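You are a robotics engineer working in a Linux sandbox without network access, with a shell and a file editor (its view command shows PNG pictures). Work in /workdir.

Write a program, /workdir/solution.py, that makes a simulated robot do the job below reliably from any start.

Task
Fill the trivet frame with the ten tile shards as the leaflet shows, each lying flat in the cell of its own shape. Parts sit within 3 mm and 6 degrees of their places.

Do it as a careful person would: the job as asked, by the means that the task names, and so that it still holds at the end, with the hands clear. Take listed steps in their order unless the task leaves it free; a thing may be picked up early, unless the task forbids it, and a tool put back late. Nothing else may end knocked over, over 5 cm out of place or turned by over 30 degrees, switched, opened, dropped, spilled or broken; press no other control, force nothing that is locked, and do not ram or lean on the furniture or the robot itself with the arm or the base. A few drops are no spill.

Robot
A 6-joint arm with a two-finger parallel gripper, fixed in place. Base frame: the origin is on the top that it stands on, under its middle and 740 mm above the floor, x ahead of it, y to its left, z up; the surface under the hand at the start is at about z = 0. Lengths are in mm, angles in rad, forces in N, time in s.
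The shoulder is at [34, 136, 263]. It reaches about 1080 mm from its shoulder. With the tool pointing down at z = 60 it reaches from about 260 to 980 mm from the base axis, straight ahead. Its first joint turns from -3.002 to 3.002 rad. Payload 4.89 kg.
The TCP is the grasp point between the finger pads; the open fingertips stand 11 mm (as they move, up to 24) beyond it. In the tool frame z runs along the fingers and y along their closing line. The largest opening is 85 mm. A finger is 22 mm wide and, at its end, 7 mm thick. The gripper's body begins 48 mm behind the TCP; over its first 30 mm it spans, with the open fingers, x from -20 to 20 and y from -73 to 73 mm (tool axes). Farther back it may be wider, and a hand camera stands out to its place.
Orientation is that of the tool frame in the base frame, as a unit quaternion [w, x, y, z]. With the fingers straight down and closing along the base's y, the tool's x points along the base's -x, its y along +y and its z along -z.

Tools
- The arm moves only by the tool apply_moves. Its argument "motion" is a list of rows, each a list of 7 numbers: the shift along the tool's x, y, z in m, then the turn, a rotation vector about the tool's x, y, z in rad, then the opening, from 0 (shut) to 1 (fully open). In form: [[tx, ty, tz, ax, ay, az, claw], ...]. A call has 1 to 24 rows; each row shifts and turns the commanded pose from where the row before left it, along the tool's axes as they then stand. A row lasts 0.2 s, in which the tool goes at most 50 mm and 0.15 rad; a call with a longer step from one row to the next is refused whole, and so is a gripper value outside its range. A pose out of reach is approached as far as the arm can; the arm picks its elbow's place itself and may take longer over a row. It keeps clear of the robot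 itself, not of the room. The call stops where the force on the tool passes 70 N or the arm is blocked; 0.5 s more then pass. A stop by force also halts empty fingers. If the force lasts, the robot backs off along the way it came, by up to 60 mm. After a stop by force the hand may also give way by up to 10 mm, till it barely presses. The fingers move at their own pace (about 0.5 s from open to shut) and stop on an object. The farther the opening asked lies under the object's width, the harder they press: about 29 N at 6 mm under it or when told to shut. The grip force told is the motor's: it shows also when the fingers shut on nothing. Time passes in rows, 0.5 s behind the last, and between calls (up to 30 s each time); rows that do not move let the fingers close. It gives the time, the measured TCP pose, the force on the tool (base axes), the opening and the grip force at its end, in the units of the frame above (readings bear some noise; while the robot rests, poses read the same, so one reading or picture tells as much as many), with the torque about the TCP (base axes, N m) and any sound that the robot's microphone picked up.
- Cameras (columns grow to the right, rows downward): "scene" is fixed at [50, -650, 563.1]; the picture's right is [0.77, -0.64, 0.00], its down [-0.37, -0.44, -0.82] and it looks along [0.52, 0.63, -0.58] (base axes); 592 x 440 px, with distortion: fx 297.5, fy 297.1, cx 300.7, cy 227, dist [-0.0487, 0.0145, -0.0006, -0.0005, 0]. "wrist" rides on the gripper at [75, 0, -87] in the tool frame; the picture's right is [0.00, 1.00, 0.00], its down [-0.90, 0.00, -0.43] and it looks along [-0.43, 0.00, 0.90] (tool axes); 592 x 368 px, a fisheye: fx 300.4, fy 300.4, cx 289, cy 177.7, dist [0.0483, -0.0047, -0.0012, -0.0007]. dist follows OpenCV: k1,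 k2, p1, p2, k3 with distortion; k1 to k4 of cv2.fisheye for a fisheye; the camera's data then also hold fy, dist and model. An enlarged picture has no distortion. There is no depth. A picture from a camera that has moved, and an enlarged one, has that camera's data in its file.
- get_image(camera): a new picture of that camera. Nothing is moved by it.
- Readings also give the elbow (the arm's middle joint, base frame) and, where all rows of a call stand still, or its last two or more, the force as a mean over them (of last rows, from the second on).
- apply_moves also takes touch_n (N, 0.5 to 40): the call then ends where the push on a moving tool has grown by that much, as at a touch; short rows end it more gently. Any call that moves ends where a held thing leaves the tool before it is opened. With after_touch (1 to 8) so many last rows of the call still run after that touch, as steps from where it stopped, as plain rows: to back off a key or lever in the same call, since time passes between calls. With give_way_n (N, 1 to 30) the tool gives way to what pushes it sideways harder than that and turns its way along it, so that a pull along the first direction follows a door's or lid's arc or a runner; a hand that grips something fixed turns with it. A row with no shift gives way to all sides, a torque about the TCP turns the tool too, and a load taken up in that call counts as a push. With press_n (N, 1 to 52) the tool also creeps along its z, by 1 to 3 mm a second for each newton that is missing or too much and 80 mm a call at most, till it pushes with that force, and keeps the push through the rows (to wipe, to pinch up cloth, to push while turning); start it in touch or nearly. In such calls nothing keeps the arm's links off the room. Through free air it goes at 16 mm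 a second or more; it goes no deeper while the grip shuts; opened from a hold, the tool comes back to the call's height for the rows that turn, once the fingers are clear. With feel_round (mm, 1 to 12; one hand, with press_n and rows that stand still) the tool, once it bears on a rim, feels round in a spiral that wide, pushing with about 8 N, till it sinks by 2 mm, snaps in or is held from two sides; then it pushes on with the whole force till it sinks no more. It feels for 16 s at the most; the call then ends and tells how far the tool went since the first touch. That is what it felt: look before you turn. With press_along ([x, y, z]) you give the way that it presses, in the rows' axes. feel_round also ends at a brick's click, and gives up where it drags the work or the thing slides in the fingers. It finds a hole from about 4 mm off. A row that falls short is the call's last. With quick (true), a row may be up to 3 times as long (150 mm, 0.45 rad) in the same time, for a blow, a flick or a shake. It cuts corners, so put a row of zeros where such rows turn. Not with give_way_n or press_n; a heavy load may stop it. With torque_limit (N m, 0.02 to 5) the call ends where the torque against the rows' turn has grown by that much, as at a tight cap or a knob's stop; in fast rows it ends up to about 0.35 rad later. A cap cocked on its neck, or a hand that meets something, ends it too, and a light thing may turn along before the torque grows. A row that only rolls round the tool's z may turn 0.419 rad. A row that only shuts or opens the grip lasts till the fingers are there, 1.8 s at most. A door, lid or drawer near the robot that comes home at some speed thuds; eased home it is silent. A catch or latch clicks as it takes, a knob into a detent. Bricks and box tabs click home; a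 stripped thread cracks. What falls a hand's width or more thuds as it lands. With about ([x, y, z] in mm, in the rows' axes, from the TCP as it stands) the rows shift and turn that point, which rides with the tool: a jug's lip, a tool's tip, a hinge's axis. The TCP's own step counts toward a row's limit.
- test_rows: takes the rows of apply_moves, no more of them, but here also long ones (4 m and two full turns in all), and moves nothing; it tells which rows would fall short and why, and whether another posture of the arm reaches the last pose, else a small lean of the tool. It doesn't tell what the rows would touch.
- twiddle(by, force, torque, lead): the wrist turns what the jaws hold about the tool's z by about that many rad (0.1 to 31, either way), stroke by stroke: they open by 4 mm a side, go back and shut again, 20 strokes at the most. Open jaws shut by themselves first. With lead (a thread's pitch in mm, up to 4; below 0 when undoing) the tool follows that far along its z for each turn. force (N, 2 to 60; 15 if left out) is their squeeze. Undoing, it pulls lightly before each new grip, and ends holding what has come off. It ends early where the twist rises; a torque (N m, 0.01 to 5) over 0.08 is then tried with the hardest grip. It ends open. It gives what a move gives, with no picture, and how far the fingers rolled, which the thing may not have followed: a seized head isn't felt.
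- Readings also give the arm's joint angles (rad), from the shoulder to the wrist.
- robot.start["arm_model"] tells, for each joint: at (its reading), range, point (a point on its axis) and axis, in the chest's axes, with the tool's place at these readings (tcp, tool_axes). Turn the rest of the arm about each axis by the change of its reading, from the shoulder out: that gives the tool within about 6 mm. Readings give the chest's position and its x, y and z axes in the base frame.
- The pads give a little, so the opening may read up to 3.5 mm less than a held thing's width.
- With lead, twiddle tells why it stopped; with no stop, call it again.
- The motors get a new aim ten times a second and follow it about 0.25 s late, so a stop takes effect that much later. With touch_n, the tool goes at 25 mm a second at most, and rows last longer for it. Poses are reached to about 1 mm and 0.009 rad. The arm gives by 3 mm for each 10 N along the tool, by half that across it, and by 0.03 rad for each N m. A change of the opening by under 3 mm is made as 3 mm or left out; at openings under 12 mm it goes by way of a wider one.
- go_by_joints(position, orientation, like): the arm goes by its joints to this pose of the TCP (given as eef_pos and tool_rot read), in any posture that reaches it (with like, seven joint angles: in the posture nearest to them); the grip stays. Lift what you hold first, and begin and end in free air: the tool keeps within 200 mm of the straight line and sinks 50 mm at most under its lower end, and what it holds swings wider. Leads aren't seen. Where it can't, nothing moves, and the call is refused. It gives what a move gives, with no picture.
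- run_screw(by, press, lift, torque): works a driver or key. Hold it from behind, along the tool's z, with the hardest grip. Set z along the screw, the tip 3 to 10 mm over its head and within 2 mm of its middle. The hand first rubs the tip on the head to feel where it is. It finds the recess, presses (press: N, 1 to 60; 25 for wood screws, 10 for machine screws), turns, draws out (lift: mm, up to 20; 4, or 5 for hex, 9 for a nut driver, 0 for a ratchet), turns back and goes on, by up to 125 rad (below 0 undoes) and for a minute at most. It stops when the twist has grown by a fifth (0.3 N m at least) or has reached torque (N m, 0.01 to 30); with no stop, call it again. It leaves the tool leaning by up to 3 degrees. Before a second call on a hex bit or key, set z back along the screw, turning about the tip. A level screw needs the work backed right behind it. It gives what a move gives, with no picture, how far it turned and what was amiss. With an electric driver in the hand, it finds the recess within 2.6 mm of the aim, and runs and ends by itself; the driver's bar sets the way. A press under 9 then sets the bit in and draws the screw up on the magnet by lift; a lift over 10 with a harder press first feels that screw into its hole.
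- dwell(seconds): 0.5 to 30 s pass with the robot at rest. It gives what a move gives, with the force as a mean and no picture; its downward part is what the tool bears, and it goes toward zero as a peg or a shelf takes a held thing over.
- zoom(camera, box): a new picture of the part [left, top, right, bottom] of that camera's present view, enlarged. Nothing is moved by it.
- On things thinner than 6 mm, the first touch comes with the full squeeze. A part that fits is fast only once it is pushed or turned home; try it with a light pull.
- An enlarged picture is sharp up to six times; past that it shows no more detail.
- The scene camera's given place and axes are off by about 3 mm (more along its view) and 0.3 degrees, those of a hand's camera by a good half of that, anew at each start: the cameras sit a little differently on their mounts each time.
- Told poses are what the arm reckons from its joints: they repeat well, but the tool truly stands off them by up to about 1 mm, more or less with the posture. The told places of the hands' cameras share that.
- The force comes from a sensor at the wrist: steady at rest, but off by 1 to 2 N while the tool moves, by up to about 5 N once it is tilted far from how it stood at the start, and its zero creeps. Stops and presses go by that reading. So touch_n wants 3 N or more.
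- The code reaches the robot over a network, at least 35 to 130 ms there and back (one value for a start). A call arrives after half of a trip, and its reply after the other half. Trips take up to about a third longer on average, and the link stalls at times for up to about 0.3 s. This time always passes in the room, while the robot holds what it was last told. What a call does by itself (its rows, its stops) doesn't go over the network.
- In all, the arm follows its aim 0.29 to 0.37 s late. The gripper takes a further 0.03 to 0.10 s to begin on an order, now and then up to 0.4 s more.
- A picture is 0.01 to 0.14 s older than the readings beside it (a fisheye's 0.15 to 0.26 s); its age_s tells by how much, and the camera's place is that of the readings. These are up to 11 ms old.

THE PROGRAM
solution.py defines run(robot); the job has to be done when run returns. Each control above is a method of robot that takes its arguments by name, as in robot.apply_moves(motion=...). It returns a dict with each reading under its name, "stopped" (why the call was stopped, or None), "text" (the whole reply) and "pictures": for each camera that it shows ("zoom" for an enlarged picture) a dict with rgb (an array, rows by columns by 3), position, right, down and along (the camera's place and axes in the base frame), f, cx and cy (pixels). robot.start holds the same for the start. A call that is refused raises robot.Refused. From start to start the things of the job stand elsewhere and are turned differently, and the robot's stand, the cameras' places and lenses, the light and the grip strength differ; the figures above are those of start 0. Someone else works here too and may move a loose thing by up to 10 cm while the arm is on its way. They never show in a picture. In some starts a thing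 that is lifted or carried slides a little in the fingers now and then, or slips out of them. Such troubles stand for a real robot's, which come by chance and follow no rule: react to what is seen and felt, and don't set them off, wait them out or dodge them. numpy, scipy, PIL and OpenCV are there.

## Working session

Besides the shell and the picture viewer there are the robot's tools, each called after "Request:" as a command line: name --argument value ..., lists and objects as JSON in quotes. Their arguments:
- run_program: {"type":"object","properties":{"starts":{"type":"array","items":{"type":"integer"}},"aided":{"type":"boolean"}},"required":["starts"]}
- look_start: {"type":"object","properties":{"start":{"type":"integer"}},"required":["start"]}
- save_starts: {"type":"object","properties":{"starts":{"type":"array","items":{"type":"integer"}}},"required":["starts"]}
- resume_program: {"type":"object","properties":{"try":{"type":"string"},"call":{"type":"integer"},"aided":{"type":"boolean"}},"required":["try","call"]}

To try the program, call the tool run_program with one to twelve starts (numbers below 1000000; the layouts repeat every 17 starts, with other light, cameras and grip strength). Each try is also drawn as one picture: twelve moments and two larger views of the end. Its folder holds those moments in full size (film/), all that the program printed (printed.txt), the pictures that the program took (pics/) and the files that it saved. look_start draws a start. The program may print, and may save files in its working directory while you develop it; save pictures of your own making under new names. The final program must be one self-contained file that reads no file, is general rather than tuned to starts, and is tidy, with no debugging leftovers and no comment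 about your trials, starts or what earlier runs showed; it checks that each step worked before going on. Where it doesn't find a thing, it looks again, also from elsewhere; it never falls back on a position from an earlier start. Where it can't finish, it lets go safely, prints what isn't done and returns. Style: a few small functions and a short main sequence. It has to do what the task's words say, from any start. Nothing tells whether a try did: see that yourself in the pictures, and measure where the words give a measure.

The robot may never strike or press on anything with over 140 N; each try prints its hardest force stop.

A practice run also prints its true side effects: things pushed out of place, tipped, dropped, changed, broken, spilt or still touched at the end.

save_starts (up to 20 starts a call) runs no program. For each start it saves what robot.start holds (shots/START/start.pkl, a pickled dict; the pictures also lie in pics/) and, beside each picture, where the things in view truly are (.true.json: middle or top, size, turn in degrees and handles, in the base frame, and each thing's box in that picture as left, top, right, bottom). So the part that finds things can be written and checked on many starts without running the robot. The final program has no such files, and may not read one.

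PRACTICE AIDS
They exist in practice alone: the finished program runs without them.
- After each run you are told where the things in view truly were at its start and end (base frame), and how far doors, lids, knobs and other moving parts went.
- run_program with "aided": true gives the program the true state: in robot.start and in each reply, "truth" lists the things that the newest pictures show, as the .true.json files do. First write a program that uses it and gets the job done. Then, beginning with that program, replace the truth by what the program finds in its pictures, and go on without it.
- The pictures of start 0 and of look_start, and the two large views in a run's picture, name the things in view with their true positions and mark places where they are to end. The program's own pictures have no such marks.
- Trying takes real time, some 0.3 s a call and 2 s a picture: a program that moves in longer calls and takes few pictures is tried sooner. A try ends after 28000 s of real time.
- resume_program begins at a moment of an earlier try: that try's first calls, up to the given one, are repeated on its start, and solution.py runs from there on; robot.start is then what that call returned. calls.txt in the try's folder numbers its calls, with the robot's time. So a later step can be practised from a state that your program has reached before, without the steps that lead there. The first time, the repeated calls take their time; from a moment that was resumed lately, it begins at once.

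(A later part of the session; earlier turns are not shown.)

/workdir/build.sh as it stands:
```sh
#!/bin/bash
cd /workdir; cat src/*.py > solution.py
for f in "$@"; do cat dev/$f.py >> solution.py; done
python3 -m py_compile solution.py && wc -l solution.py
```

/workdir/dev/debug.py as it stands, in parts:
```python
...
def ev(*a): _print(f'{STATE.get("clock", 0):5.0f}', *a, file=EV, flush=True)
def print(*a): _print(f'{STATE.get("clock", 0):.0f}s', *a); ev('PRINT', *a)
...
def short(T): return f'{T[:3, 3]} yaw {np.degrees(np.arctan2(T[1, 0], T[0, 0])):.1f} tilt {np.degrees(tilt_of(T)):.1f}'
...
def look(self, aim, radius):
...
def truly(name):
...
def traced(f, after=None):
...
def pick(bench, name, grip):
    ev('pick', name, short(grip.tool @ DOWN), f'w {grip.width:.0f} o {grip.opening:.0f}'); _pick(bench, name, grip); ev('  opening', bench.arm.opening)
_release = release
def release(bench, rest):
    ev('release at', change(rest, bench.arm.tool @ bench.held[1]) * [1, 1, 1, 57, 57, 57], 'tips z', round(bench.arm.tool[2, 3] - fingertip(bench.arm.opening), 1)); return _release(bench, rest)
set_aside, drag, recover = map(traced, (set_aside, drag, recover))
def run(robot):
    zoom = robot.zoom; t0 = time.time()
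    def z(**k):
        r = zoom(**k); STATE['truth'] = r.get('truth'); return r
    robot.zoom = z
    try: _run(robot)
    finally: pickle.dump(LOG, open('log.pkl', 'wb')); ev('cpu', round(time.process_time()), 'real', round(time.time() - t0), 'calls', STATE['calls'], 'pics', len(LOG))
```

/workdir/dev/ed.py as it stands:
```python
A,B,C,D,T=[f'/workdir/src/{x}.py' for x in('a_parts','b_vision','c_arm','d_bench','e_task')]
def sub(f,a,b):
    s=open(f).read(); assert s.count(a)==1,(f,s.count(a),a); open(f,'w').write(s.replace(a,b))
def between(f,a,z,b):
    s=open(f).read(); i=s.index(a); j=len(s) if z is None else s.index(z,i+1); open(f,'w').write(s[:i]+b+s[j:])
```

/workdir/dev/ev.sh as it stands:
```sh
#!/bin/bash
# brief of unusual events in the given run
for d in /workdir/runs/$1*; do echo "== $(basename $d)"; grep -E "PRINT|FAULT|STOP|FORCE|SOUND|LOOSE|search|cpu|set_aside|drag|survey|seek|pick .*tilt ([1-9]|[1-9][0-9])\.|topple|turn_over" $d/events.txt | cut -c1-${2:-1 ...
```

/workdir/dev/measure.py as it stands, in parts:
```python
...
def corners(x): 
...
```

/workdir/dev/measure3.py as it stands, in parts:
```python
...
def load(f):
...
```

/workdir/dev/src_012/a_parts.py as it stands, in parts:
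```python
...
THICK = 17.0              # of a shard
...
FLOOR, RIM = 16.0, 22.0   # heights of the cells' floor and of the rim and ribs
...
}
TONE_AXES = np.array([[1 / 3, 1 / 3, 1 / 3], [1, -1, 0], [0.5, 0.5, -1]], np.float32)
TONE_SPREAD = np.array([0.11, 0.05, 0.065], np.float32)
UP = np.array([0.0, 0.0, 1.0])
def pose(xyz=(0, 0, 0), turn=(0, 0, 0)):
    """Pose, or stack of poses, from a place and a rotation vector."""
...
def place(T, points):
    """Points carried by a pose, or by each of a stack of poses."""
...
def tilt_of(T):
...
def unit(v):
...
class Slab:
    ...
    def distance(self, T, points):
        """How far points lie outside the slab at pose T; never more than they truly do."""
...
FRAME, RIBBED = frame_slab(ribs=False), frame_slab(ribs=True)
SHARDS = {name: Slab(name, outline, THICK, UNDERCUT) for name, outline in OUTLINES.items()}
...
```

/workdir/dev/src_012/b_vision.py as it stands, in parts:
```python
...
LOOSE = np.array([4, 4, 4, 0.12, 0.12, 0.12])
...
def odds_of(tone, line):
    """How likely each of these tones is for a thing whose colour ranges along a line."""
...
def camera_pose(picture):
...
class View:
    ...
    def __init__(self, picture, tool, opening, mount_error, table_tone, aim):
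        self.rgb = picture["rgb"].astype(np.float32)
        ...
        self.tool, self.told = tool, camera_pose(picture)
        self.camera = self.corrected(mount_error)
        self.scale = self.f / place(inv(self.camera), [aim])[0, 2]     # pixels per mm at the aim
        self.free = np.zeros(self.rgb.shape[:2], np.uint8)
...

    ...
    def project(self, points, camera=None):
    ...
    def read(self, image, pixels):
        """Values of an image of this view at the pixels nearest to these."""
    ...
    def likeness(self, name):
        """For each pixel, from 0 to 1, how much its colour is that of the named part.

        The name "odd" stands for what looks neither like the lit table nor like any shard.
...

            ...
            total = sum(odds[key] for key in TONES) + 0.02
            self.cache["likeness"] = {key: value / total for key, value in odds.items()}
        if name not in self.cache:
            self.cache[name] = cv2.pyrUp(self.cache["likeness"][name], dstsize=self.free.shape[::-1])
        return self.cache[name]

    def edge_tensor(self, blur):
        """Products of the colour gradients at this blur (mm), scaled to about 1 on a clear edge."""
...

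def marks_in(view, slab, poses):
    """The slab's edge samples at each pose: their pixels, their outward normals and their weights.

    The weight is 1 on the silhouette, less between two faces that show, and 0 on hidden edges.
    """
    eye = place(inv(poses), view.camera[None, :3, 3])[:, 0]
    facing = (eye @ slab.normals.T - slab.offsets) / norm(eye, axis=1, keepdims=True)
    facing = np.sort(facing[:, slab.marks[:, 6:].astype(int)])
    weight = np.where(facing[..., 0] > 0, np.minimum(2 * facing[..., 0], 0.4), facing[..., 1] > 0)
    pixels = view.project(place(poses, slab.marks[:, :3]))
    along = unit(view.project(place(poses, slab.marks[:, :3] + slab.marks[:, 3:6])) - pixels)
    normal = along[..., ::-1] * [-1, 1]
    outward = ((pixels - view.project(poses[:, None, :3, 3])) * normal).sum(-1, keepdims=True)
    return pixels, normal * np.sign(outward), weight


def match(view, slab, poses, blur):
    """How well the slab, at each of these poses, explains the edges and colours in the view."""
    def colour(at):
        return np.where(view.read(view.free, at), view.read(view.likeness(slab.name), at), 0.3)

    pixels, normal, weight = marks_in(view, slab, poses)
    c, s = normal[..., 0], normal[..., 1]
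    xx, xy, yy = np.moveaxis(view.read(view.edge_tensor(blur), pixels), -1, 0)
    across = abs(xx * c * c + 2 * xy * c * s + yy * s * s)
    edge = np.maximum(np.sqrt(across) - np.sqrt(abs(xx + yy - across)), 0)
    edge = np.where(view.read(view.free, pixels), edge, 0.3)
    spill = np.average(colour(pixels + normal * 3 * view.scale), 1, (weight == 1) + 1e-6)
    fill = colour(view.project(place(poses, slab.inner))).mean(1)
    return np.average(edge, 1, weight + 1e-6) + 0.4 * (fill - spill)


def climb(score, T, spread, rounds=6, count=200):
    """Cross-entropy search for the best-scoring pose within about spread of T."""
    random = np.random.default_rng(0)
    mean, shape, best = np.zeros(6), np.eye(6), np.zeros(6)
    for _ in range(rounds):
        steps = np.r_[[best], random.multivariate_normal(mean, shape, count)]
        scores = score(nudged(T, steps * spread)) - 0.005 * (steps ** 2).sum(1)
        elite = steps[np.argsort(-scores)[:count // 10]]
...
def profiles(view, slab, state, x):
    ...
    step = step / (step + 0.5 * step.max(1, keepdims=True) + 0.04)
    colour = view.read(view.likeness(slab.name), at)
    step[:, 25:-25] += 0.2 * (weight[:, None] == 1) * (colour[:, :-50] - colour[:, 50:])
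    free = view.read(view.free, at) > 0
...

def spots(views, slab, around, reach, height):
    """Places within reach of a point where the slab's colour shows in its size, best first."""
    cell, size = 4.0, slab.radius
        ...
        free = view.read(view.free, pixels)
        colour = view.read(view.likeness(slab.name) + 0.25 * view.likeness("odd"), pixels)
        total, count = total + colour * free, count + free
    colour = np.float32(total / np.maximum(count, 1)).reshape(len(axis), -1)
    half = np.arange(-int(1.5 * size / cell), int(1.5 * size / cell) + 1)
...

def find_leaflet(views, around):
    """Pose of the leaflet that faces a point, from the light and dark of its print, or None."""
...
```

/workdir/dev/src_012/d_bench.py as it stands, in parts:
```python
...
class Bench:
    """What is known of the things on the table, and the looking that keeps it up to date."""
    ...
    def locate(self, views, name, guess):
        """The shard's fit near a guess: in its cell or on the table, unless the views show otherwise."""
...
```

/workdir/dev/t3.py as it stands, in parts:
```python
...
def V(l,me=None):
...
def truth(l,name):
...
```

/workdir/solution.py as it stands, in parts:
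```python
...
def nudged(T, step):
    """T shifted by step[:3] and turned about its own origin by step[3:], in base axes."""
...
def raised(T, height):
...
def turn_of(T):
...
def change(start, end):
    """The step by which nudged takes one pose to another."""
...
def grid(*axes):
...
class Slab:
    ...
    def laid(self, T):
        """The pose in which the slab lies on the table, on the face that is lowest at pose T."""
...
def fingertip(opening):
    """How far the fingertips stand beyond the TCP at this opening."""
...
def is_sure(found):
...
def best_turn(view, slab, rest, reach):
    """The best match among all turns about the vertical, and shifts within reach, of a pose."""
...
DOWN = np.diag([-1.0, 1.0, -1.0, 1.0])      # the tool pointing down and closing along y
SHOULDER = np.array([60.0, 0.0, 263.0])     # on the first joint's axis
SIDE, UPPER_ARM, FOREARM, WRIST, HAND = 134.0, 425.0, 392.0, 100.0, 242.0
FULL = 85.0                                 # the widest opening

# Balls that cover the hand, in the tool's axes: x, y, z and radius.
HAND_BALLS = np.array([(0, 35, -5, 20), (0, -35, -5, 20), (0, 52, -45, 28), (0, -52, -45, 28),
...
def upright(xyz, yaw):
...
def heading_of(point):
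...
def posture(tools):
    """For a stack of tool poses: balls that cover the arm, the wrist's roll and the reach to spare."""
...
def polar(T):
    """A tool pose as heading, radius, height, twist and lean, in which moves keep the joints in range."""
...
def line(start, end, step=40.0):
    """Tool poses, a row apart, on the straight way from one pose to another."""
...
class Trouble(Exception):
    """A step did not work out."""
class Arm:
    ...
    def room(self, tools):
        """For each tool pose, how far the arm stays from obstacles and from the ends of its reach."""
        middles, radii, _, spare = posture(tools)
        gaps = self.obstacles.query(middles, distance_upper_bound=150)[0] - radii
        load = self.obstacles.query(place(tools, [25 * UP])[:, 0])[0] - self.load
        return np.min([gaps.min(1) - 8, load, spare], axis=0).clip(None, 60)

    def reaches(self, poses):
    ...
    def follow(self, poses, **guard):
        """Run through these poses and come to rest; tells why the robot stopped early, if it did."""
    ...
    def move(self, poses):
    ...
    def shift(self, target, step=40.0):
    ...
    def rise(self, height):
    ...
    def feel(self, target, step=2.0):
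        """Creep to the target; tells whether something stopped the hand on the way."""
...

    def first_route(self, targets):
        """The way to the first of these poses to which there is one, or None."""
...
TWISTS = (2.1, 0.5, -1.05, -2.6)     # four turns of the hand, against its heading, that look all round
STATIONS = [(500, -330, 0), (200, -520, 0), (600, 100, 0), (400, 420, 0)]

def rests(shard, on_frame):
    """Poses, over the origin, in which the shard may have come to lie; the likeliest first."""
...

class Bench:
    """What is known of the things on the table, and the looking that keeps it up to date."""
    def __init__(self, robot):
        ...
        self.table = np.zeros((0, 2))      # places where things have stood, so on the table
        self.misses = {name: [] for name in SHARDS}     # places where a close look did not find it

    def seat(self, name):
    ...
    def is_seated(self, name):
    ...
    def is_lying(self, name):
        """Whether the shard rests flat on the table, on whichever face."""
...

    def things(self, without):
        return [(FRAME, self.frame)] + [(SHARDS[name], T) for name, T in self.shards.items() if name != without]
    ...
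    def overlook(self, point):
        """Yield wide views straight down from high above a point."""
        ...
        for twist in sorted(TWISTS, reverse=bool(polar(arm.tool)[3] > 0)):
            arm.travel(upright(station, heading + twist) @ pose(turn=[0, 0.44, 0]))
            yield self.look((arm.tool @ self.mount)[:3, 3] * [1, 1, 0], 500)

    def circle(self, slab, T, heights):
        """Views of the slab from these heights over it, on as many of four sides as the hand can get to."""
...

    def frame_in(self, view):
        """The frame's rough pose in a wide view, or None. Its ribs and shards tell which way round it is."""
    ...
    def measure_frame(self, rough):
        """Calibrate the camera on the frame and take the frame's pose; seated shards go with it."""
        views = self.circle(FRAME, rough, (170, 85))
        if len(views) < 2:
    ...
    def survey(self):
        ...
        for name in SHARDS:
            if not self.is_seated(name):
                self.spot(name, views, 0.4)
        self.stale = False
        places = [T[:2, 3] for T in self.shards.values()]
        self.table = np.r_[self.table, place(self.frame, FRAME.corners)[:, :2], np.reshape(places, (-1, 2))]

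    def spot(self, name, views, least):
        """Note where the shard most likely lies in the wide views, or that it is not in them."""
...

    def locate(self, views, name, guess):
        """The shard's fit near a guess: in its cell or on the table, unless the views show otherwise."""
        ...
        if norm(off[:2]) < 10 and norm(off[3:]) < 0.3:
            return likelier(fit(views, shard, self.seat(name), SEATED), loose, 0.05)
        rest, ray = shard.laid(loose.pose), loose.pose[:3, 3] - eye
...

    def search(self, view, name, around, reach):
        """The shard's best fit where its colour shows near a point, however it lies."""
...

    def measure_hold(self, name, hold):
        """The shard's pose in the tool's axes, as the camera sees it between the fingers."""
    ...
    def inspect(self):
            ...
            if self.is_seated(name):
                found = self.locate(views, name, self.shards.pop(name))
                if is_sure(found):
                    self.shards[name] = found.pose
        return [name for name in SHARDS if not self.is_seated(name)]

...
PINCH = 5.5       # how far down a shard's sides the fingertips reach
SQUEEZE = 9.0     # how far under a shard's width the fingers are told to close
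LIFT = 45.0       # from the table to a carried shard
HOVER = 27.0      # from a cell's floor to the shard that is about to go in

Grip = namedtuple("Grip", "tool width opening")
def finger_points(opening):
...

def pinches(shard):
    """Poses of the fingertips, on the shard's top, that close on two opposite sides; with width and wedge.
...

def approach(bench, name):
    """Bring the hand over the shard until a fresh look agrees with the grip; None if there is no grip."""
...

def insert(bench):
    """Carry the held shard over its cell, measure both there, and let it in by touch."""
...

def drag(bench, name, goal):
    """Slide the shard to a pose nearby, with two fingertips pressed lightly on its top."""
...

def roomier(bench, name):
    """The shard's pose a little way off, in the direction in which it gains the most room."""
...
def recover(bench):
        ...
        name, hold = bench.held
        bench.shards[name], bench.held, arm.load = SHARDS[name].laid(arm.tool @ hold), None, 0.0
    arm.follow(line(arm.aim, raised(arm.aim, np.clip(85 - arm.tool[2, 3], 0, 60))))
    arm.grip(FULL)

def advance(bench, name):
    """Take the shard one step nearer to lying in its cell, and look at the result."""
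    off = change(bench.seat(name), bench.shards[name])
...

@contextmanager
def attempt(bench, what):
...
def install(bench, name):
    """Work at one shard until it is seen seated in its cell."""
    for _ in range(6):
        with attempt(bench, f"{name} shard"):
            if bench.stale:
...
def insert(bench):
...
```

```bash
cd /workdir && python3 - <<'E'
exec(open('dev/ed.py').read())
sub(A,'''TONE_AXES =''','''CLAY = [(-0.40, 0.17, 0.19), (0.05, 0.14, 0.15)]      # the bare underside of every shard
TONE_AXES =''')
sub(B,'''        self.scale = self.f / place(inv(self.camera), [aim])[0, 2]     # pixels per mm at the aim''',
'''        self.scale = self.f / max(place(inv(self.camera), [aim])[0, 2], 60)     # pixels per mm at the aim''')
sub(B,'''        """For each pixel, from 0 to 1, how much its colour is that of the named part.
''','''        """For each pixel, from 0 to 1, how much its colour is that of the named part, or of "clay".
''')
sub(B,'''            self.cache["likeness"] = {key: value / total for key, value in odds.items()}
''','''            self.cache["likeness"] = {key: value / total for key, value in odds.items()}
            self.cache["likeness"]["clay"] = 1 - total / (total + odds_of(tone, CLAY))
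''')
between(B,'def marks_in(','def climb(','''def marks_in(view, slab, poses):
    """The slab's edge samples at each pose: their pixels, their outward normals and their weights.

    The weight is 1 on the silhouette, less between two faces that show, and 0 on hidden edges.
    """
    eye = place(inv(poses), view.camera[None, :3, 3])[:, 0]
    facing = (eye @ slab.normals.T - slab.offsets) / norm(eye, axis=1, keepdims=True)
    facing = np.sort(facing[:, slab.marks[:, 6:].astype(int)])
    weight = np.where(facing[..., 0] > 0, np.minimum(2 * facing[..., 0], 0.4), facing[..., 1] > 0)
    pixels = view.project(place(poses, slab.marks[:, :3]))
    along = unit(view.project(place(poses, slab.marks[:, :3] + slab.marks[:, 3:6])) - pixels)
    normal = along[..., ::-1] * [-1, 1]
    outward = ((pixels - view.project(poses[:, None, :3, 3])) * normal).sum(-1, keepdims=True)
    return pixels, normal * np.sign(outward), weight


def shows_clay(view, poses):
    return ((view.camera - poses)[..., :3, 3] * poses[..., :3, 2]).sum(-1) < 0


def match(view, slab, poses, blur):
    """How well the slab, at each of these poses, explains the edges and colours in the view."""
    def colour(at):
        glaze, clay = (view.read(view.likeness(name), at) for name in (slab.name, "clay"))
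        return np.where(view.read(view.free, at), np.where(bare, clay, glaze), 0.3)

    bare = shows_clay(view, poses)[:, None]
    pixels, normal, weight = marks_in(view, slab, poses)
    c, s = normal[..., 0], normal[..., 1]
    xx, xy, yy = np.moveaxis(view.read(view.edge_tensor(blur), pixels), -1, 0)
    across = abs(xx * c * c + 2 * xy * c * s + yy * s * s)
    edge = np.maximum(np.sqrt(across) - np.sqrt(abs(xx + yy - across)), 0)
    edge = np.where(view.read(view.free, pixels), edge, 0.3)
    spill = np.average(colour(pixels + normal * 3 * view.scale), 1, (weight == 1) + 1e-6)
    fill = colour(view.project(place(poses, np.where(bare[..., None], [1, 1, -1], 1) * slab.inner))).mean(1)
    return np.average(edge, 1, weight + 1e-6) + 0.4 * (fill - spill)


''')
sub(B,'''    colour = view.read(view.likeness(slab.name), at)
    step[:, 25''','''    colour = view.read(view.likeness("clay" if shows_clay(view, T) else slab.name), at)
    step[:, 25''')
sub(B,'''def spots(views, slab, around, reach, height):
    """Places within reach of a point where the slab's colour shows in its size, best first."""''','''def spots(views, slab, around, reach, height, clay=0.0):
    """Places within reach of a point where the slab's colour, or that much clay, shows in its size."""''')
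sub(B,'''        colour = view.read(view.likeness(slab.name) + 0.25 * view.likeness("odd"), pixels)
''','''        colour = view.read(view.likeness(slab.name) + 0.25 * view.likeness("odd")
                           + clay * view.likeness("clay"), pixels)
''')
sub(B,'''def find_leaflet(''','''def tumbled(views, slab, spot, floors):
    """The likeliest poses of a slab that has come to rest near a spot, on one of these floors, any way up."""
    def score(poses, blur):
        return np.mean([match(view, slab, poses, blur) for view in views], axis=0)

    random, count = np.random.default_rng(0), 12000
    ups = np.r_[slab.normals[[0, 1, 2, 3, 8, 8, 9, 9]].repeat(count // 8, 0)]
    ups = unit(ups + random.normal(size=ups.shape) * random.choice([1e-3, 0.15, 0.4], (count, 1)))
    poses = (pose(spot + 4 * random.normal(size=ups.shape), np.outer(random.uniform(0, 2 * np.pi, count), UP))
             @ pose(turn=unit(np.cross(ups, UP)) * np.arccos(ups[:, 2:])))
    poses[:, 2, 3] = random.choice(floors, count) - (ups @ slab.corners.T).min(1)
    for blur, keep in (2.5, 10), (1.5, 3):
        poses = poses[np.argsort(-score(poses, blur))[:keep]]
        poses = np.array([climb(partial(score, blur=blur), T, LOOSE * blur / 2, 5, 100) for T in poses])
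    return poses


def find_leaflet(''')
E
cat > dev/t13.py <<'E'
# dataset of odd resting poses with up to 5 diverse views
exec(open('dev/t4.py').read().split("if __name__=='__main__':\n  rng")[0])
OUT=[]
for s in (207,321,102,109):
    L=pickle.load(open(f'runs/012_start{s}/log.pkl','rb')); G={}
    for i,l in enumerate(L):
        if not l['truth'] or l['tag'] not in('sight','circle') or l['held']: continue
        for n in SHARDS:
            t=truth(l,n)
            if not t or (t['tilt']<2 and (t['foot_top_z'][0]<2 or abs(t['foot_top_z'][0]-16)<1.5)): continue
            c=np.array(t['centre']); cam=camera_pose(l['pic']); p=place(inv(cam),[c])[0]
            if p[2]<50: continue
            sc=l['pic']['f']/p[2]; u=p[:2]*sc+[l['pic']['cx'],l['pic']['cy']]; r=SHARDS[n].radius*sc*.9; h,w=l['pic']['rgb'].shape[:2]
            if sc<1.5 or u[0]<r or u[1]<r or u[0]>w-r or u[1]>h-r: continue
            G.setdefault((n,*np.round(c/4),t['tilt']//4),[]).append((i,unit(cam[:3,3]-c),t))
    for k,g in G.items():
        ch=[g[0]]
        while len(ch)<5:
            d=[min(norm(x[1]-y[1]) for y in ch) for x in g]
            if max(d)<.2: break
            ch.append(g[int(np.argmax(d))])
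        if len(ch)>=2:
            OUT.append((s,k[0],ch[0][2],[{kk:vv for kk,vv in L[i].items() if kk!='fits'} for i,_,_ in ch])); print(s,k[0],ch[0][2]['tilt'],ch[0][2]['foot_top_z'],[c[0] for c in ch])
pickle.dump(OUT,open('dev/odd.pkl','wb'))
E
python3 dev/t13.py | column -c 200
```

```text
bash: column: command not found
Exception ignored on flushing sys.stdout:
BrokenPipeError: [Errno 32] Broken pipe
```

```bash
cd /workdir && python3 dev/t13.py > /tmp/o.txt; wc -l /tmp/o.txt; cut -d' ' -f1-5 /tmp/o.txt | tr '\n' ';'
cat > dev/t14.py <<'E'
exec(open('dev/t4.py').read().split("if __name__=='__main__':\n  rng")[0]); exec(open('src/c_arm.py').read()+open('src/d_bench.py').read())
O=pickle.load(open('dev/odd.pkl','rb')); rng=np.random.default_rng(1); k,m=map(int,sys.argv[1:3])
seen=set()
for j,(s,n,t,ls) in enumerate(O):
    key=(s,n,t['tilt']//8,t['foot_top_z'][0]//8)
    if key in seen: continue
    seen.add(key)
    if len(seen)%m!=k: continue
    b=Bench.__new__(Bench); b.frame=ls[0]['frame']; vs=[V(l) for l in ls]; sh=SHARDS[n]; t0=time.time()
    c=np.array(t['centre'],float); ar=c+np.r_[rng.normal(size=2)*10,0]; ar[2]=20
    sp=spots(vs,sh,ar,50,20,.6)
    if not len(sp): print(j,s,n,t['tilt'],'NOSPOT'); continue
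    fl=[0,FLOOR,RIM,FLOOR+THICK] if FRAME.distance(b.frame,sp[0])<sh.radius else [0]
    P=tumbled(vs,sh,sp[0],fl); t1=time.time()
    F=sorted((b.locate(vs,n,T) for T in P),key=lambda f:-f.score); f=F[0]
    z=place(f.pose,sh.corners)[:,2]; ti=np.degrees(tilt_of(f.pose))
    ok=abs(ti-t['tilt'])<4 and norm(f.pose[:2,3]-c[:2])<12
    print(j,s,n,len(vs),'T',t['tilt'],t['foot_top_z'],'| fit',round(ti),z.min().round(),z.max().round(),'spot err',norm((sp[0]-f.pose[:3,3])[:2]).round(),[f'{x.score:.2f}/{x.support:.2f}' for x in F],'' if ok else 'BAD',f'{t1-t0:.0f}+{time.time()-t1:.0f}s',flush=True)
E
export OMP_NUM_THREADS=1 OPENBLAS_NUM_THREADS=1; (python3 dev/t14.py 0 2 > /tmp/a0.txt 2>&1 & python3 dev/t14.py 1 2 > /tmp/a1.txt 2>&1; wait); echo; cat /tmp/a0.txt /tmp/a1.txt | sort -n
```

```text
48 /tmp/o.txt
207 white 26 [-3.0, 43.0];207 yellow 13 [20.0, 55.0];207 grey 30 [11.0, 59.0];207 black 0 [33.0, 50.0];207 yellow 16 [18.0, 56.0];207 pink 90 [0.0, 53.0];207 grey 0 [22.0, 39.0];207 orange 12 [14.0, 45.0];207 blue 1 [22.0, 40.0];207 yellow 20 [15.0, 54.0];207 orange 180 [22.0, 39.0];207 yellow 20 [15.0, 54.0];207 pink 180 [0.0, 17.0];207 pink 180 [0.0, 17.0];207 orange 180 [22.0, 39.0];207 grey 0 [22.0, 39.0];207 orange 180 [22.0, 39.0];207 yellow 12 [20.0, 53.0];207 orange 180 [22.0, 39.0];207 grey 0 [22.0, 39.0];207 orange 179 [22.0, 39.0];207 yellow 30 [-3.0, 53.0];321 purple 180 [0.0, 17.0];321 orange 90 [-4.0, 40.0];321 orange 90 [-4.0, 40.0];102 green 8 [16.0, 41.0];102 white 6 [16.0, 40.0];102 purple 10 [16.0, 40.0];102 yellow 12 [14.0, 42.0];102 yellow 12 [14.0, 42.0];102 yellow 10 [15.0, 41.0];102 pink 11 [16.0, 40.0];102 orange 10 [16.0, 40.0];102 yellow 11 [15.0, 42.0];102 yellow 11 [15.0, 42.0];109 green 10 [15.0, 41.0];109 green 9 [15.0, 41.0];109 white 6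 [16.0, 40.0];109 red 21 [11.0, 43.0];109 yellow 3 [20.0, 41.0];109 yellow 9 [17.0, 45.0];109 yellow 6 [16.0, 40.0];109 grey 5 [15.0, 41.0];109 pink 14 [16.0, 46.0];109 red 23 [11.0, 45.0];109 yellow 8 [15.0, 41.0];109 red 14 [13.0, 40.0];109 yellow 6 [16.0, 41.0];
0 207 white 5 T 26 [-3.0, 43.0] | fit 25 -0.0 43.0 spot err 3.0 ['0.53/0.97', '0.53/0.98', '0.53/0.96']  4+4s
1 207 yellow 5 T 13 [20.0, 55.0] | fit 12 21.0 53.0 spot err 4.0 ['0.54/0.95', '0.54/0.96', '0.54/0.95']  4+4s
2 207 grey 3 T 30 [11.0, 59.0] | fit 30 16.0 59.0 spot err 19.0 ['0.58/0.99', '0.56/0.99', '0.32/0.53']  2+3s
3 207 black 5 T 0 [33.0, 50.0] | fit 0 34.0 51.0 spot err 19.0 ['0.60/1.00', '0.60/1.00', '0.60/0.99']  4+4s
4 207 yellow 5 T 16 [18.0, 56.0] | fit 15 19.0 54.0 spot err 14.0 ['0.58/0.92', '0.58/0.92', '0.58/0.92']  4+4s
5 207 pink 5 T 90 [0.0, 53.0] | fit 90 -0.0 44.0 spot err 5.0 ['0.28/0.49', '0.28/0.50', '0.28/0.49']  4+4s
6 207 grey 4 T 0 [22.0, 39.0] | fit 1 22.0 40.0 spot err 10.0 ['0.59/0.96', '0.59/0.96', '0.59/0.96']  3+4s
7 207 orange 5 T 12 [14.0, 45.0] | fit 13 17.0 44.0 spot err 8.0 ['0.58/0.95', '0.58/0.95', '0.58/0.95']  4+4s
8 207 blue 5 T 1 [22.0, 40.0] | fit 1 22.0 40.0 spot err 1.0 ['0.54/0.94', '0.54/0.94', '0.54/0.94']  4+4s
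9 207 yellow 2 T 20 [15.0, 54.0] | fit 0 -0.0 17.0 spot err 1.0 ['0.36/0.63', '0.36/0.63', '0.36/0.64'] BAD 2+2s
10 207 orange 5 T 180 [22.0, 39.0] | fit 180 22.0 39.0 spot err 3.0 ['0.47/0.83', '0.47/0.82', '0.47/0.83']  4+4s
12 207 pink 5 T 180 [0.0, 17.0] | fit 180 -0.0 17.0 spot err 3.0 ['0.41/0.74', '0.41/0.74', '0.41/0.74']  4+4s
21 207 yellow 4 T 30 [-3.0, 53.0] | fit 29 -1.0 45.0 spot err 10.0 ['0.56/0.90', '0.56/0.90', '0.56/0.90']  3+4s
22 321 purple 3 T 180 [0.0, 17.0] | fit 180 -0.0 17.0 spot err 5.0 ['0.56/0.91', '0.56/0.90', '0.56/0.90']  2+2s
23 321 orange 2 T 90 [-4.0, 40.0] | fit 90 -0.0 40.0 spot err 4.0 ['0.59/1.00', '0.59/1.00', '0.59/1.00']  2+2s
25 102 green 4 T 8 [16.0, 41.0] | fit 9 16.0 41.0 spot err 8.0 ['0.52/0.95', '0.52/0.96', '0.52/0.94']  3+4s
26 102 white 4 T 6 [16.0, 40.0] | fit 6 17.0 41.0 spot err 8.0 ['0.49/0.92', '0.49/0.92', '0.49/0.92']  3+4s
27 102 purple 4 T 10 [16.0, 40.0] | fit 10 16.0 40.0 spot err 4.0 ['0.53/0.97', '0.53/0.96', '0.53/0.97']  4+4s
28 102 yellow 4 T 12 [14.0, 42.0] | fit 12 17.0 42.0 spot err 3.0 ['0.48/0.88', '0.48/0.90', '0.48/0.90']  4+4s
31 102 pink 5 T 11 [16.0, 40.0] | fit 12 16.0 40.0 spot err 4.0 ['0.52/0.98', '0.52/0.98', '0.52/0.98']  5+5s
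32 102 orange 5 T 10 [16.0, 40.0] | fit 10 16.0 40.0 spot err 2.0 ['0.54/0.95', '0.53/0.96', '0.53/0.95']  4+5s
35 109 green 4 T 10 [15.0, 41.0] | fit 10 16.0 40.0 spot err 2.0 ['0.55/0.96', '0.55/0.96', '0.54/0.95']  4+4s
37 109 white 4 T 6 [16.0, 40.0] | fit 6 17.0 40.0 spot err 10.0 ['0.52/0.96', '0.52/0.96', '0.52/0.96']  4+4s
38 109 red 5 T 21 [11.0, 43.0] | fit 21 15.0 42.0 spot err 6.0 ['0.51/0.93', '0.51/0.92', '0.50/0.92']  4+5s
39 109 yellow 4 T 3 [20.0, 41.0] | fit 4 20.0 42.0 spot err 2.0 ['0.46/0.85', '0.46/0.85', '0.46/0.85']  4+4s
40 109 yellow 4 T 9 [17.0, 45.0] | fit 9 18.0 45.0 spot err 2.0 ['0.47/0.81', '0.47/0.81', '0.47/0.81']  4+4s
42 109 grey 4 T 5 [15.0, 41.0] | fit 5 17.0 41.0 spot err 17.0 ['0.52/0.95', '0.52/0.95', '0.52/0.95']  4+4s
43 109 pink 4 T 14 [16.0, 46.0] | fit 12 17.0 43.0 spot err 4.0 ['0.44/0.95', '0.44/0.94', '0.44/0.92']  4+4s
45 109 yellow 4 T 8 [15.0, 41.0] | fit 6 18.0 41.0 spot err 2.0 ['0.59/0.97', '0.59/0.98', '0.59/0.97']  4+4s
46 109 red 4 T 14 [13.0, 40.0] | fit 14 16.0 40.0 spot err 2.0 ['0.52/0.92', '0.52/0.92', '0.52/0.92']  4+4s
```

```bash
cd /workdir && cat > dev/t15.py <<'E'
exec(open('dev/t4.py').read().split("if __name__=='__main__':\n  rng")[0]); exec(open('src/c_arm.py').read()+open('src/d_bench.py').read())
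O=pickle.load(open('dev/odd.pkl','rb')); k=int(sys.argv[1])
C=[(22,'pink'),(22,'orange'),(22,'red'),(10,'pink'),(10,'purple'),(3,'grey'),(3,'blue'),(2,'black'),(2,'white'),(0,'grey'),(0,'blue'),(25,'black'),(25,'grey'),(26,'grey'),(31,'orange'),(31,'purple'),(32,'pink'),(38,'pink'),(38,'orange'),(42,'black'),(42,'white'),(27,'pink')]
for j,n in C[k::2]:
    s,tn,t,ls=O[j]; b=Bench.__new__(Bench); b.frame=ls[0]['frame']; vs=[V(l) for l in ls]; sh=SHARDS[n]
    c=np.array(t['centre'],float); fl=[0,FLOOR,RIM,FLOOR+THICK] if FRAME.distance(b.frame,c*[1,1,0]+UP)<sh.radius else [0]
    F=sorted((b.locate(vs,n,T) for T in tumbled(vs,sh,c,fl)),key=lambda f:-f.score); f=F[0]
    print(j,tn,t['tilt'],'as',n,len(vs),round(np.degrees(tilt_of(f.pose))),f.pose[2,3].round(),f'{f.score:.2f}/{f.support:.2f}',flush=True)
E
export OMP_NUM_THREADS=1 OPENBLAS_NUM_THREADS=1; (python3 dev/t15.py 0 > /tmp/a0.txt 2>&1 & python3 dev/t15.py 1 > /tmp/a1.txt 2>&1; wait); cat /tmp/a0.txt /tmp/a1.txt | sort -n
```

```text
0 white 26 as blue 5 26 20.0 0.26/0.46
0 white 26 as grey 5 14 29.0 0.20/0.28
2 grey 30 as black 3 151 37.0 0.33/0.59
2 grey 30 as white 3 90 28.0 0.23/0.34
3 black 0 as blue 5 13 43.0 0.34/0.63
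3 black 0 as grey 5 6 44.0 0.36/0.66
10 orange 180 as pink 5 175 39.0 0.32/0.56
10 orange 180 as purple 5 150 40.0 0.34/0.56
22 purple 180 as orange 3 151 3.0 0.37/0.63
22 purple 180 as pink 3 156 16.0 0.46/0.86
22 purple 180 as red 3 180 8.0 0.34/0.62
25 green 8 as black 4 11 21.0 0.25/0.44
25 green 8 as grey 4 9 29.0 0.27/0.52
26 white 6 as grey 4 5 28.0 0.26/0.47
27 purple 10 as pink 4 10 29.0 0.21/0.38
31 pink 11 as orange 5 1 27.0 0.24/0.49
31 pink 11 as purple 5 1 27.0 0.22/0.45
32 orange 10 as pink 5 8 29.0 0.23/0.40
38 red 21 as orange 5 178 26.0 0.26/0.51
38 red 21 as pink 5 177 22.0 0.24/0.43
42 grey 5 as black 4 171 28.0 0.30/0.57
42 grey 5 as white 4 6 28.0 0.25/0.43
```

```bash
cd /workdir && python3 - <<'E'
exec(open('dev/ed.py').read())
sub(B,'(2.5, 10), (1.5, 3)','(2.5, 10), (1.5, 2)')
# ---- arm
sub(C,'''        """For each tool pose, how far the arm stays from obstacles and from the ends of its reach."""
        middles, radii, _, spare = posture(tools)
        gaps = self.obstacles.query(middles, distance_upper_bound=150)[0] - radii
        load = self.obstacles.query(place(tools, [25 * UP])[:, 0])[0] - self.load
        return np.min([gaps.min(1) - 8, load, spare], axis=0).clip(None, 60)
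''','''        """For each tool pose, how far the arm stays from obstacles, the table and the ends of its reach."""
        middles, radii, _, spare = posture(tools)
        gaps = self.obstacles.query(middles, distance_upper_bound=150)[0] - radii
        load = self.obstacles.query(place(tools, [25 * UP])[:, 0])[0] - self.load
        height = (middles[..., 2] - radii)[:, 2:]
        return np.min([gaps.min(1) - 8, load, spare, height.min(1)], axis=0).clip(None, 60)

    def headroom(self, tools):
        """The room at each tool pose and on the way down to it."""
        return np.minimum(self.room(tools), self.room(raised(tools, LIFT)))
''')
sub(C,'''FULL = 85.0                                 # the widest opening
''','''FULL = 85.0                                 # the widest opening
LIFT = 45.0                                 # from the table to a carried shard
''')
sub(C,'''# Balls that cover the hand, in the tool's axes: x, y, z and radius.''','''# Balls that cover the hand, the two fingers first, in the tool's axes: x, y, z and radius.''')
between(C,'    def first_route(',None,'''    def go(self, choices):
        """Move to the first of these poses to which there is a way; tells whether there was one."""
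        way = next((way for way in map(self.route, choices) if way is not None), None)
        if way is not None:
            self.move(way)
        return way is not None

    def travel(self, *choices):
        if not self.go(choices):
            raise Trouble("there is no free way")
''')
# ---- bench
between(D,'def rests(','class Bench','')
sub(D,'''        self.misses = {name: [] for name in SHARDS}     # places where a close look did not find it
''','''        self.last = {}                     # where shards that went missing last were
''')
sub(D,'''    def things(self''','''    def is_perched(self, name):
        """Whether the shard is nearly in its cell, but caught on a rib."""
        off = change(self.seat(name), self.shards[name])
        return norm(off[:2]) < 8 and off[2] < 9 and norm(off[3:5]) < 0.45 and abs(off[5]) < 0.25

    def lose(self, name, T):
        self.shards.pop(name, None)
        self.last[name] = T[:3, 3]

    def things(self''')
sub(D,'''            arm.travel(upright(station, heading + twist) @ pose(turn=[0, 0.44, 0]))
            yield self.look(''','''            if arm.go([upright(station, heading + twist) @ pose(turn=[0, 0.44, 0])]):
                yield self.look(''')
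between(D,'    def circle(','    def frame_in(','''    def circle(self, point, radius, heights):
        """Views of a point from these heights over it, on as many of four sides as the hand can get to."""
        views, arm, top = [], self.arm, point + UP * 10
        for twist in sorted(TWISTS, reverse=bool(polar(arm.tool)[3] > 0)):
            for height in sorted(heights, key=lambda height: abs(top[2] + height - arm.tool[2, 3])):
                tools = upright(top + UP * height, heading_of(top) + twist + np.array([0, 0.3, -0.3]))
                if arm.go(tools[arm.room(tools) > 0]):
                    views.append(self.look(top, radius))
        return views

    def hover_over(self, point):
        """Bring the open hand over a point, leaning it where that is needed; tells whether it got there."""
        arm, heading = self.arm, heading_of(point)
        across = np.array([-np.sin(heading), np.cos(heading), 0])
        twists = sorted(np.arange(-3, 3, 0.5), key=lambda twist: abs(twist - polar(arm.tool)[3]))
        tools = np.array([pose(point + 20 * UP, across * lean) @ upright(80 * UP, heading + twist)
                          for lean in (0, 0.3, -0.3, 0.6, -0.6) for twist in twists])
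        arm.asked = FULL
        return arm.go(tools[arm.room(tools) > 5][::2][:12])

''')
sub(D,'self.circle(FRAME, rough, (170, 85))','self.circle(rough[:3, 3], FRAME.radius + 15, (170, 85))')
sub(D,'''            if not self.is_seated(name):
                self.spot(name, views, 0.4)
''','''            if not self.is_seated(name):
                if name in self.shards:
                    self.lose(name, self.shards[name])
                self.shards.update({name: T for T in self.sightings(name, views, 0.4)[:1]})
''')
between(D,'    def spot(','    def locate(','''    def sightings(self, name, views, least):
        """Poses, the likeliest first, in which the shard seems to lie on the table in these wide views."""
        shard, found = SHARDS[name], []
        for spot in spots(views, shard, self.frame[:3, 3], 700, 12)[:4]:
            ring = spot + grid([-1, 1], [-1, 1], [0]) * shard.radius * 0.7
            seeing = [view for view in views if view.read(view.free, view.project(ring)).all()]
            for view in seeing[:2]:
                T = best_turn(view, shard, pose([*spot[:2], THICK / 2]), 9)
                found.append((np.mean([match(other, shard, T[None], 0.8) for other in seeing]), T))
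        return [T for score, T in sorted(found, key=lambda item: -item[0]) if score > least]

''')
sub(D,'loose, 0.05)','loose, 0.08)')
between(D,'    def search(','    def measure_hold(','''    def examine(self, name, guess):
        """Find how the shard lies near a pose, any way up, from all round; tells whether it is there."""
        shard, point = SHARDS[name], guess[:3, 3]
        if not self.hover_over(point):
            return False
        views = [self.look(point, shard.radius + 35), *self.circle(point, shard.radius + 35, [85])]
        near_frame = FRAME.distance(self.frame, point * [1, 1, 0] + UP) < shard.radius + 20
        floors, guesses = [0, FLOOR, RIM, FLOOR + THICK] if near_frame else [0], [guess]
        for spot in spots(views, shard, point, 45, 20, clay=0.6)[:1]:
            guesses += list(tumbled(views, shard, spot, floors))
        found = max((self.locate(views, name, T) for T in guesses), key=lambda found: found.score)
        if is_sure(found):
            self.shards[name] = found.pose
        return is_sure(found)

    def clues(self, name):
        """Yield poses near which a missing shard may be: round its last place, then all over the table."""
        last = self.last.get(name)
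        if last is not None and self.hover_over(last * [1, 1, 0] + 120 * UP):
            yield from map(pose, spots([self.look(last, 190)], SHARDS[name], last, 160, 20, clay=0.6)[:3])
        for station in self.frame[:3, 3], *STATIONS:
            views = list(self.overlook(np.array(station)))
            yield from self.sightings(name, views, 0.3) if views else ()

    def seek(self, name):
        tried = []
        for guess in self.clues(name):
            if all(norm((guess - other)[:2, 3]) > 25 for other in tried):
                if self.examine(name, guess):
                    return
                tried.append(guess)
        raise Trouble("it is not to be seen")

    def sight(self, name):
        """Measure the shard from where the hand is, and come back there if it has to be sought.

        One view cannot tell a tilt from a shift, so a shard that seems askew is examined from all round.
        """
        guess, station = self.shards[name], self.arm.aim
        found = self.locate([self.look(guess[:3, 3], SHARDS[name].radius + 25)], name, guess)
        self.shards[name] = found.pose
        if not (is_sure(found) and (self.is_seated(name) or self.is_lying(name))):
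            self.lose(name, guess)
            if not self.examine(name, guess):
                self.seek(name)
            self.arm.go([station])

''')
sub(D,'''                found = self.locate(views, name, self.shards.pop(name))
                if is_sure(found):
                    self.shards[name] = found.pose
''','''                found = self.locate(views, name, self.shards[name])
                self.shards[name] = found.pose
                if not is_sure(found):
                    self.lose(name, self.seat(name))
''')
# ---- task
sub(T,'''LIFT = 45.0       # from the table to a carried shard
''','')
between(T,'def pinches(','def approach(','''def clearance(bench, name, tools, fingers):
    """For each tool pose, how far the arm and these points of its fingers stay from all but one shard."""
    middles, radii, *_ = posture(tools)
    return np.minimum(bench.gap(place(tools, fingers), name).min(1), (bench.gap(middles, name) - radii)[:, 2:].min(1))


def pinches(shard, T):
    """Poses of the fingertips, on the shard's upper side, that close on two opposite faces; with width and wedge.

    The pads sit toward the narrow end, so that their far edges bear in line with the shard's middle.
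    """
    on_edge = abs(T[2, 2]) < 0.6
    top = unit(T[2, :3] * ([1, 1, 0] if on_edge else UP))
    for pair in [[8, 9]] if on_edge else [[0, 2], [1, 3]]:
        a, b = shard.normals[pair]
        across = unit(a - b)
        near, far = shard.offsets[pair] / [a @ across, b @ across]
        middle = across * (near + far) / 2 + 8 * unit(a + b) + top / (shard.normals @ top / shard.offsets).max()
        for y in (across, -across) if near - far < 72 else ():
            yield np.r_[np.c_[np.cross(top, y), y, -top, middle], [[0, 0, 0, 1]]], near - far, norm(a + b)


def fits_cell(bench, name, hold):
    """Whether a shard held like this can be let into its cell before the fingers meet its neighbours."""
    depth = THICK / 2 - place(inv(hold), finger_points(bench.arm.opening))[:, 2].min()
    return depth < PINCH + 2.5 and bench.arm.headroom(bench.seat(name) @ inv([hold]))[0] > 0


def grips(bench, name):
    """Grips that reach the shard and keep clear of other things, the best first.

    An upright, shallow one takes it straight to its cell; the others only fetch it to a better place.
    A shard that lies face down is taken with as much lean as can be, so that the hand can turn it over.
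    """
    arm, T, found = bench.arm, bench.shards[name], []
    slide, pitch, roll, yaw = grid([0, -8, 8], np.radians(np.arange(-60, 61, 10)), [0, -0.12, 0.12],
                                   [0, -0.26, 0.26, -0.52, 0.52]).T
    leaning = (pitch != 0) | (roll != 0) | (yaw != 0)
    depth = np.minimum(PINCH + 3 * leaning, THICK - 2 - 11 * np.sin(abs(pitch)))
    variants = pose(np.c_[slide, 0 * slide, depth], np.outer(yaw, UP)) @ pose(turn=np.c_[roll, pitch, 0 * roll])
    for pinch, width, wedge in pinches(SHARDS[name], T):
        holds = pinch @ variants @ pose([0, 0, -fingertip(width)])
        tools, openings = T @ holds, np.minimum(width + 12 + 55 * abs(yaw), FULL)
        fingers = np.array([np.r_[finger_points(width), finger_points(opening)] for opening in openings])
        gap, room = clearance(bench, name, tools, fingers), arm.headroom(tools)
        direct = ~leaning & (arm.headroom(bench.seat(name) @ holds) > 8)
        cost = (width / 12 + 4 * wedge + 6 * ~direct + abs(slide) / 4 + (3 if T[2, 2] > -0.6 else -20) * abs(pitch)
                + 20 * abs(roll) + 6 * abs(yaw) + (4 - gap).clip(0) + (15 - room).clip(0) / 5
                + 0.2 * abs(posture(tools)[2] - posture(arm.tool[None])[2]))
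        found += [(cost[i], Grip(tools[i], width, openings[i])) for i in np.flatnonzero((gap > 1) & (room > 0))]
    return [grip for _, grip in sorted(found, key=lambda item: item[0])]


''')
between(T,'def release(','def insert(','''def release(bench, rest):
    """Let the held shard go, expecting it to come to rest at a pose, and draw the hand back and up."""
    arm = bench.arm
    arm.grip(arm.opening + 7)
    bench.shards[bench.held[0]], bench.held, arm.load = rest, None, 0.0
    arm.shift(arm.aim @ pose(-16 * UP), 20.0)
    arm.rise(LIFT - 16)
    arm.grip(FULL)


def free_places(bench, name, start):
    """Places on the table, the handiest first, where the shard lies clear of all and within easy reach."""
    radius, hull = SHARDS[name].radius, cv2.convexHull(np.float32(bench.table))
    low, high = bench.table.min(0), bench.table.max(0)
    points = grid(np.arange(low[0], high[0], 20), np.arange(low[1], high[1], 20), [0])
    points = points[[cv2.pointPolygonTest(hull, tuple(point[:2]), True) > 5 for point in points]]
    clear = np.min([slab.distance(T, points) for slab, T in bench.things(name)], axis=0) - radius
    clear = np.minimum(clear, bench.arm.obstacles.query(points)[0] - radius - 60)
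    from_frame, reach = FRAME.distance(bench.frame, points) - radius, norm(points[:, :2] - SHOULDER[:2], axis=1)
    cost = (norm(points - start, axis=1) + 0.4 * from_frame + 8 * (30 - clear).clip(0)
            + 4 * (abs(reach - 600) - 230).clip(0) + 4 * bench.stale * (110 - from_frame).clip(0))
    return points[clear > 5][np.argsort(cost[clear > 5])]


def handiness(bench, name, rests):
    """For each pose of the shard, the room there is for taking it from there straight to its cell."""
    holds = [pinch @ pose([0, 0, PINCH - fingertip(width)]) for pinch, width, _ in pinches(SHARDS[name], pose())]
    placing = bench.arm.headroom(bench.seat(name) @ holds)
    return np.max([bench.arm.headroom(rests @ hold).clip(0, room) for hold, room in zip(holds, placing)], axis=0)


def layings(bench, lean):
    """Tool poses, the best first, that put the held shard on the table as nearly face up as a lean allows."""
    arm, (name, hold) = bench.arm, bench.held
    T = DOWN @ pose(turn=unit(np.cross(UP, hold[:3, 2])) * min(lean, tilt_of(DOWN @ hold))) @ hold
    T[:3, 3] = -UP * (SHARDS[name].corners @ T[2, :3]).min()
    places = free_places(bench, name, (arm.tool @ hold)[:3, 3])[:80:4]
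    place_index, yaw = grid(np.arange(len(places)), np.arange(16) * np.pi / 8).T
    rests = pose(places[place_index.astype(int)], np.outer(yaw, UP)) @ T
    tools = rests @ inv(hold)
    usable = (arm.headroom(tools) > 8) & (clearance(bench, name, tools, finger_points(arm.opening + 7)) > -2)
    cost = (place_index / 5 + norm(turn_of(tools @ inv(arm.tool)), axis=1)
            - handiness(bench, name, rests).clip(0, 20) / 3)
    return tools[usable][np.argsort(cost[usable])]


def set_aside(bench):
    """Lay the held shard on a free part of the table; one that is still askew tips over as it is let go."""
    arm, (name, hold) = bench.arm, bench.held
    if not any(arm.go(raised(layings(bench, lean)[:20:2], LIFT)) for lean in np.radians([60, 50, 40, 30])):
        raise Trouble("there is no room to put it down")
    rest = raised(arm.aim, -LIFT)
    arm.feel(raised(rest, 12), 5.0) or arm.feel(raised(rest, -4))
    release(bench, SHARDS[name].laid(arm.tool @ hold))


''')
between(T,'def drag(','def roomier(','''def drag(bench, name, goal, wiggle=0.0):
    """Slide the shard to a pose nearby, and wiggle it there, with two fingertips pressed lightly on its top."""
    arm, T = bench.arm, bench.shards[name]
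    step = change(T, goal) * [1, 1, 0, 0, 0, 1]
    top = T[:3, 3] + T[:3, 2] * np.sign(T[2, 2]) * THICK / 2 if abs(T[2, 2]) > 0.6 else T[:3, 3] * [1, 1, 2]
    tools = upright(top + UP * fingertip(0), np.arange(0, 6.2, 0.4))
    tools = tools[np.argsort(norm(turn_of(tools @ inv(arm.tool)), axis=1))]
    arm.asked = 0.0
    arm.travel(*raised(tools[np.minimum(arm.room(tools), arm.room(nudged(tools, step))) > 0], 30))
    arm.feel(raised(arm.aim, -38))
    arm.shift(raised(arm.aim, -1.5))
    way = line(arm.aim, nudged(arm.aim, step), 2.0)
    angle = np.arctan2(step[1], step[0]) + np.arange(17) * np.pi / 8
    rounds = np.c_[np.cos(angle), np.sin(angle), np.zeros((len(angle), 3)), 0.015 * np.sin(2 * angle)]
    arm.follow(np.r_[way, nudged(way[-1], wiggle * rounds)])
    bench.shards[name] = goal
    arm.rise(LIFT)
    arm.grip(FULL)


''')
sub(T,'''        bench.shards[name], bench.held, arm.load = SHARDS[name].laid(arm.tool @ hold), None, 0.0
''','''        bench.lose(name, arm.tool @ hold)
        bench.held, arm.load = None, 0.0
''')
between(T,'def advance(','@contextmanager','''def advance(bench, name, rub_first):
    """Take the shard one step nearer to lying in its cell, and look at the result."""
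    grip = None if rub_first and bench.is_perched(name) else approach(bench, name)
    if grip:
        pick(bench, name, grip)
        insert(bench)
    elif bench.is_perched(name):
        drag(bench, name, bench.seat(name), wiggle=4.0)
        bench.measure_frame(bench.frame)
    else:
        drag(bench, name, roomier(bench, name))
    bench.sight(name)


''')
sub(T,'''    for _ in range(6):
        with attempt''','''    for turn in range(7):
        with attempt''')
sub(T,'advance(bench, name)\n','advance(bench, name, rub_first=turn % 3 < 2)\n')
s=open('dev/debug.py').read()
s=s.replace("set_aside, drag, recover = map(","Bench.examine, Bench.seek = traced(Bench.examine), traced(Bench.seek)\nset_aside, drag, recover = map(")
s=s.replace("ev('pick', name, short(grip.tool @ DOWN)","ev('pick', name, short(grip.tool @ DOWN), truly(name)")
open('dev/debug.py','w').write(s)
E
sed -i 's/search|cpu/examine |cpu/; s/|LOOSE|/|sight.*LOOSE|/' dev/ev.sh; grep -n "first_route\|misses\|\.spot(" src/*.py; ./build.sh debug; python3 -c "import scipy;print(scipy.__version__)"; python3 -m pyflakes solution.py 2>&1 | head
```

```text
src/b_vision.py:24:    tone, line, misses = tone / TONE_SPREAD, np.float32(line) / TONE_SPREAD, []
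src/b_vision.py:27:        misses.append(((tone - a - along[..., None] * (b - a)) ** 2).sum(-1))
src/b_vision.py:28:    return (1 + np.min(misses, axis=0) / 6) ** -4
1352 solution.py
1.16.1
python3.13: No module named pyflakes
```

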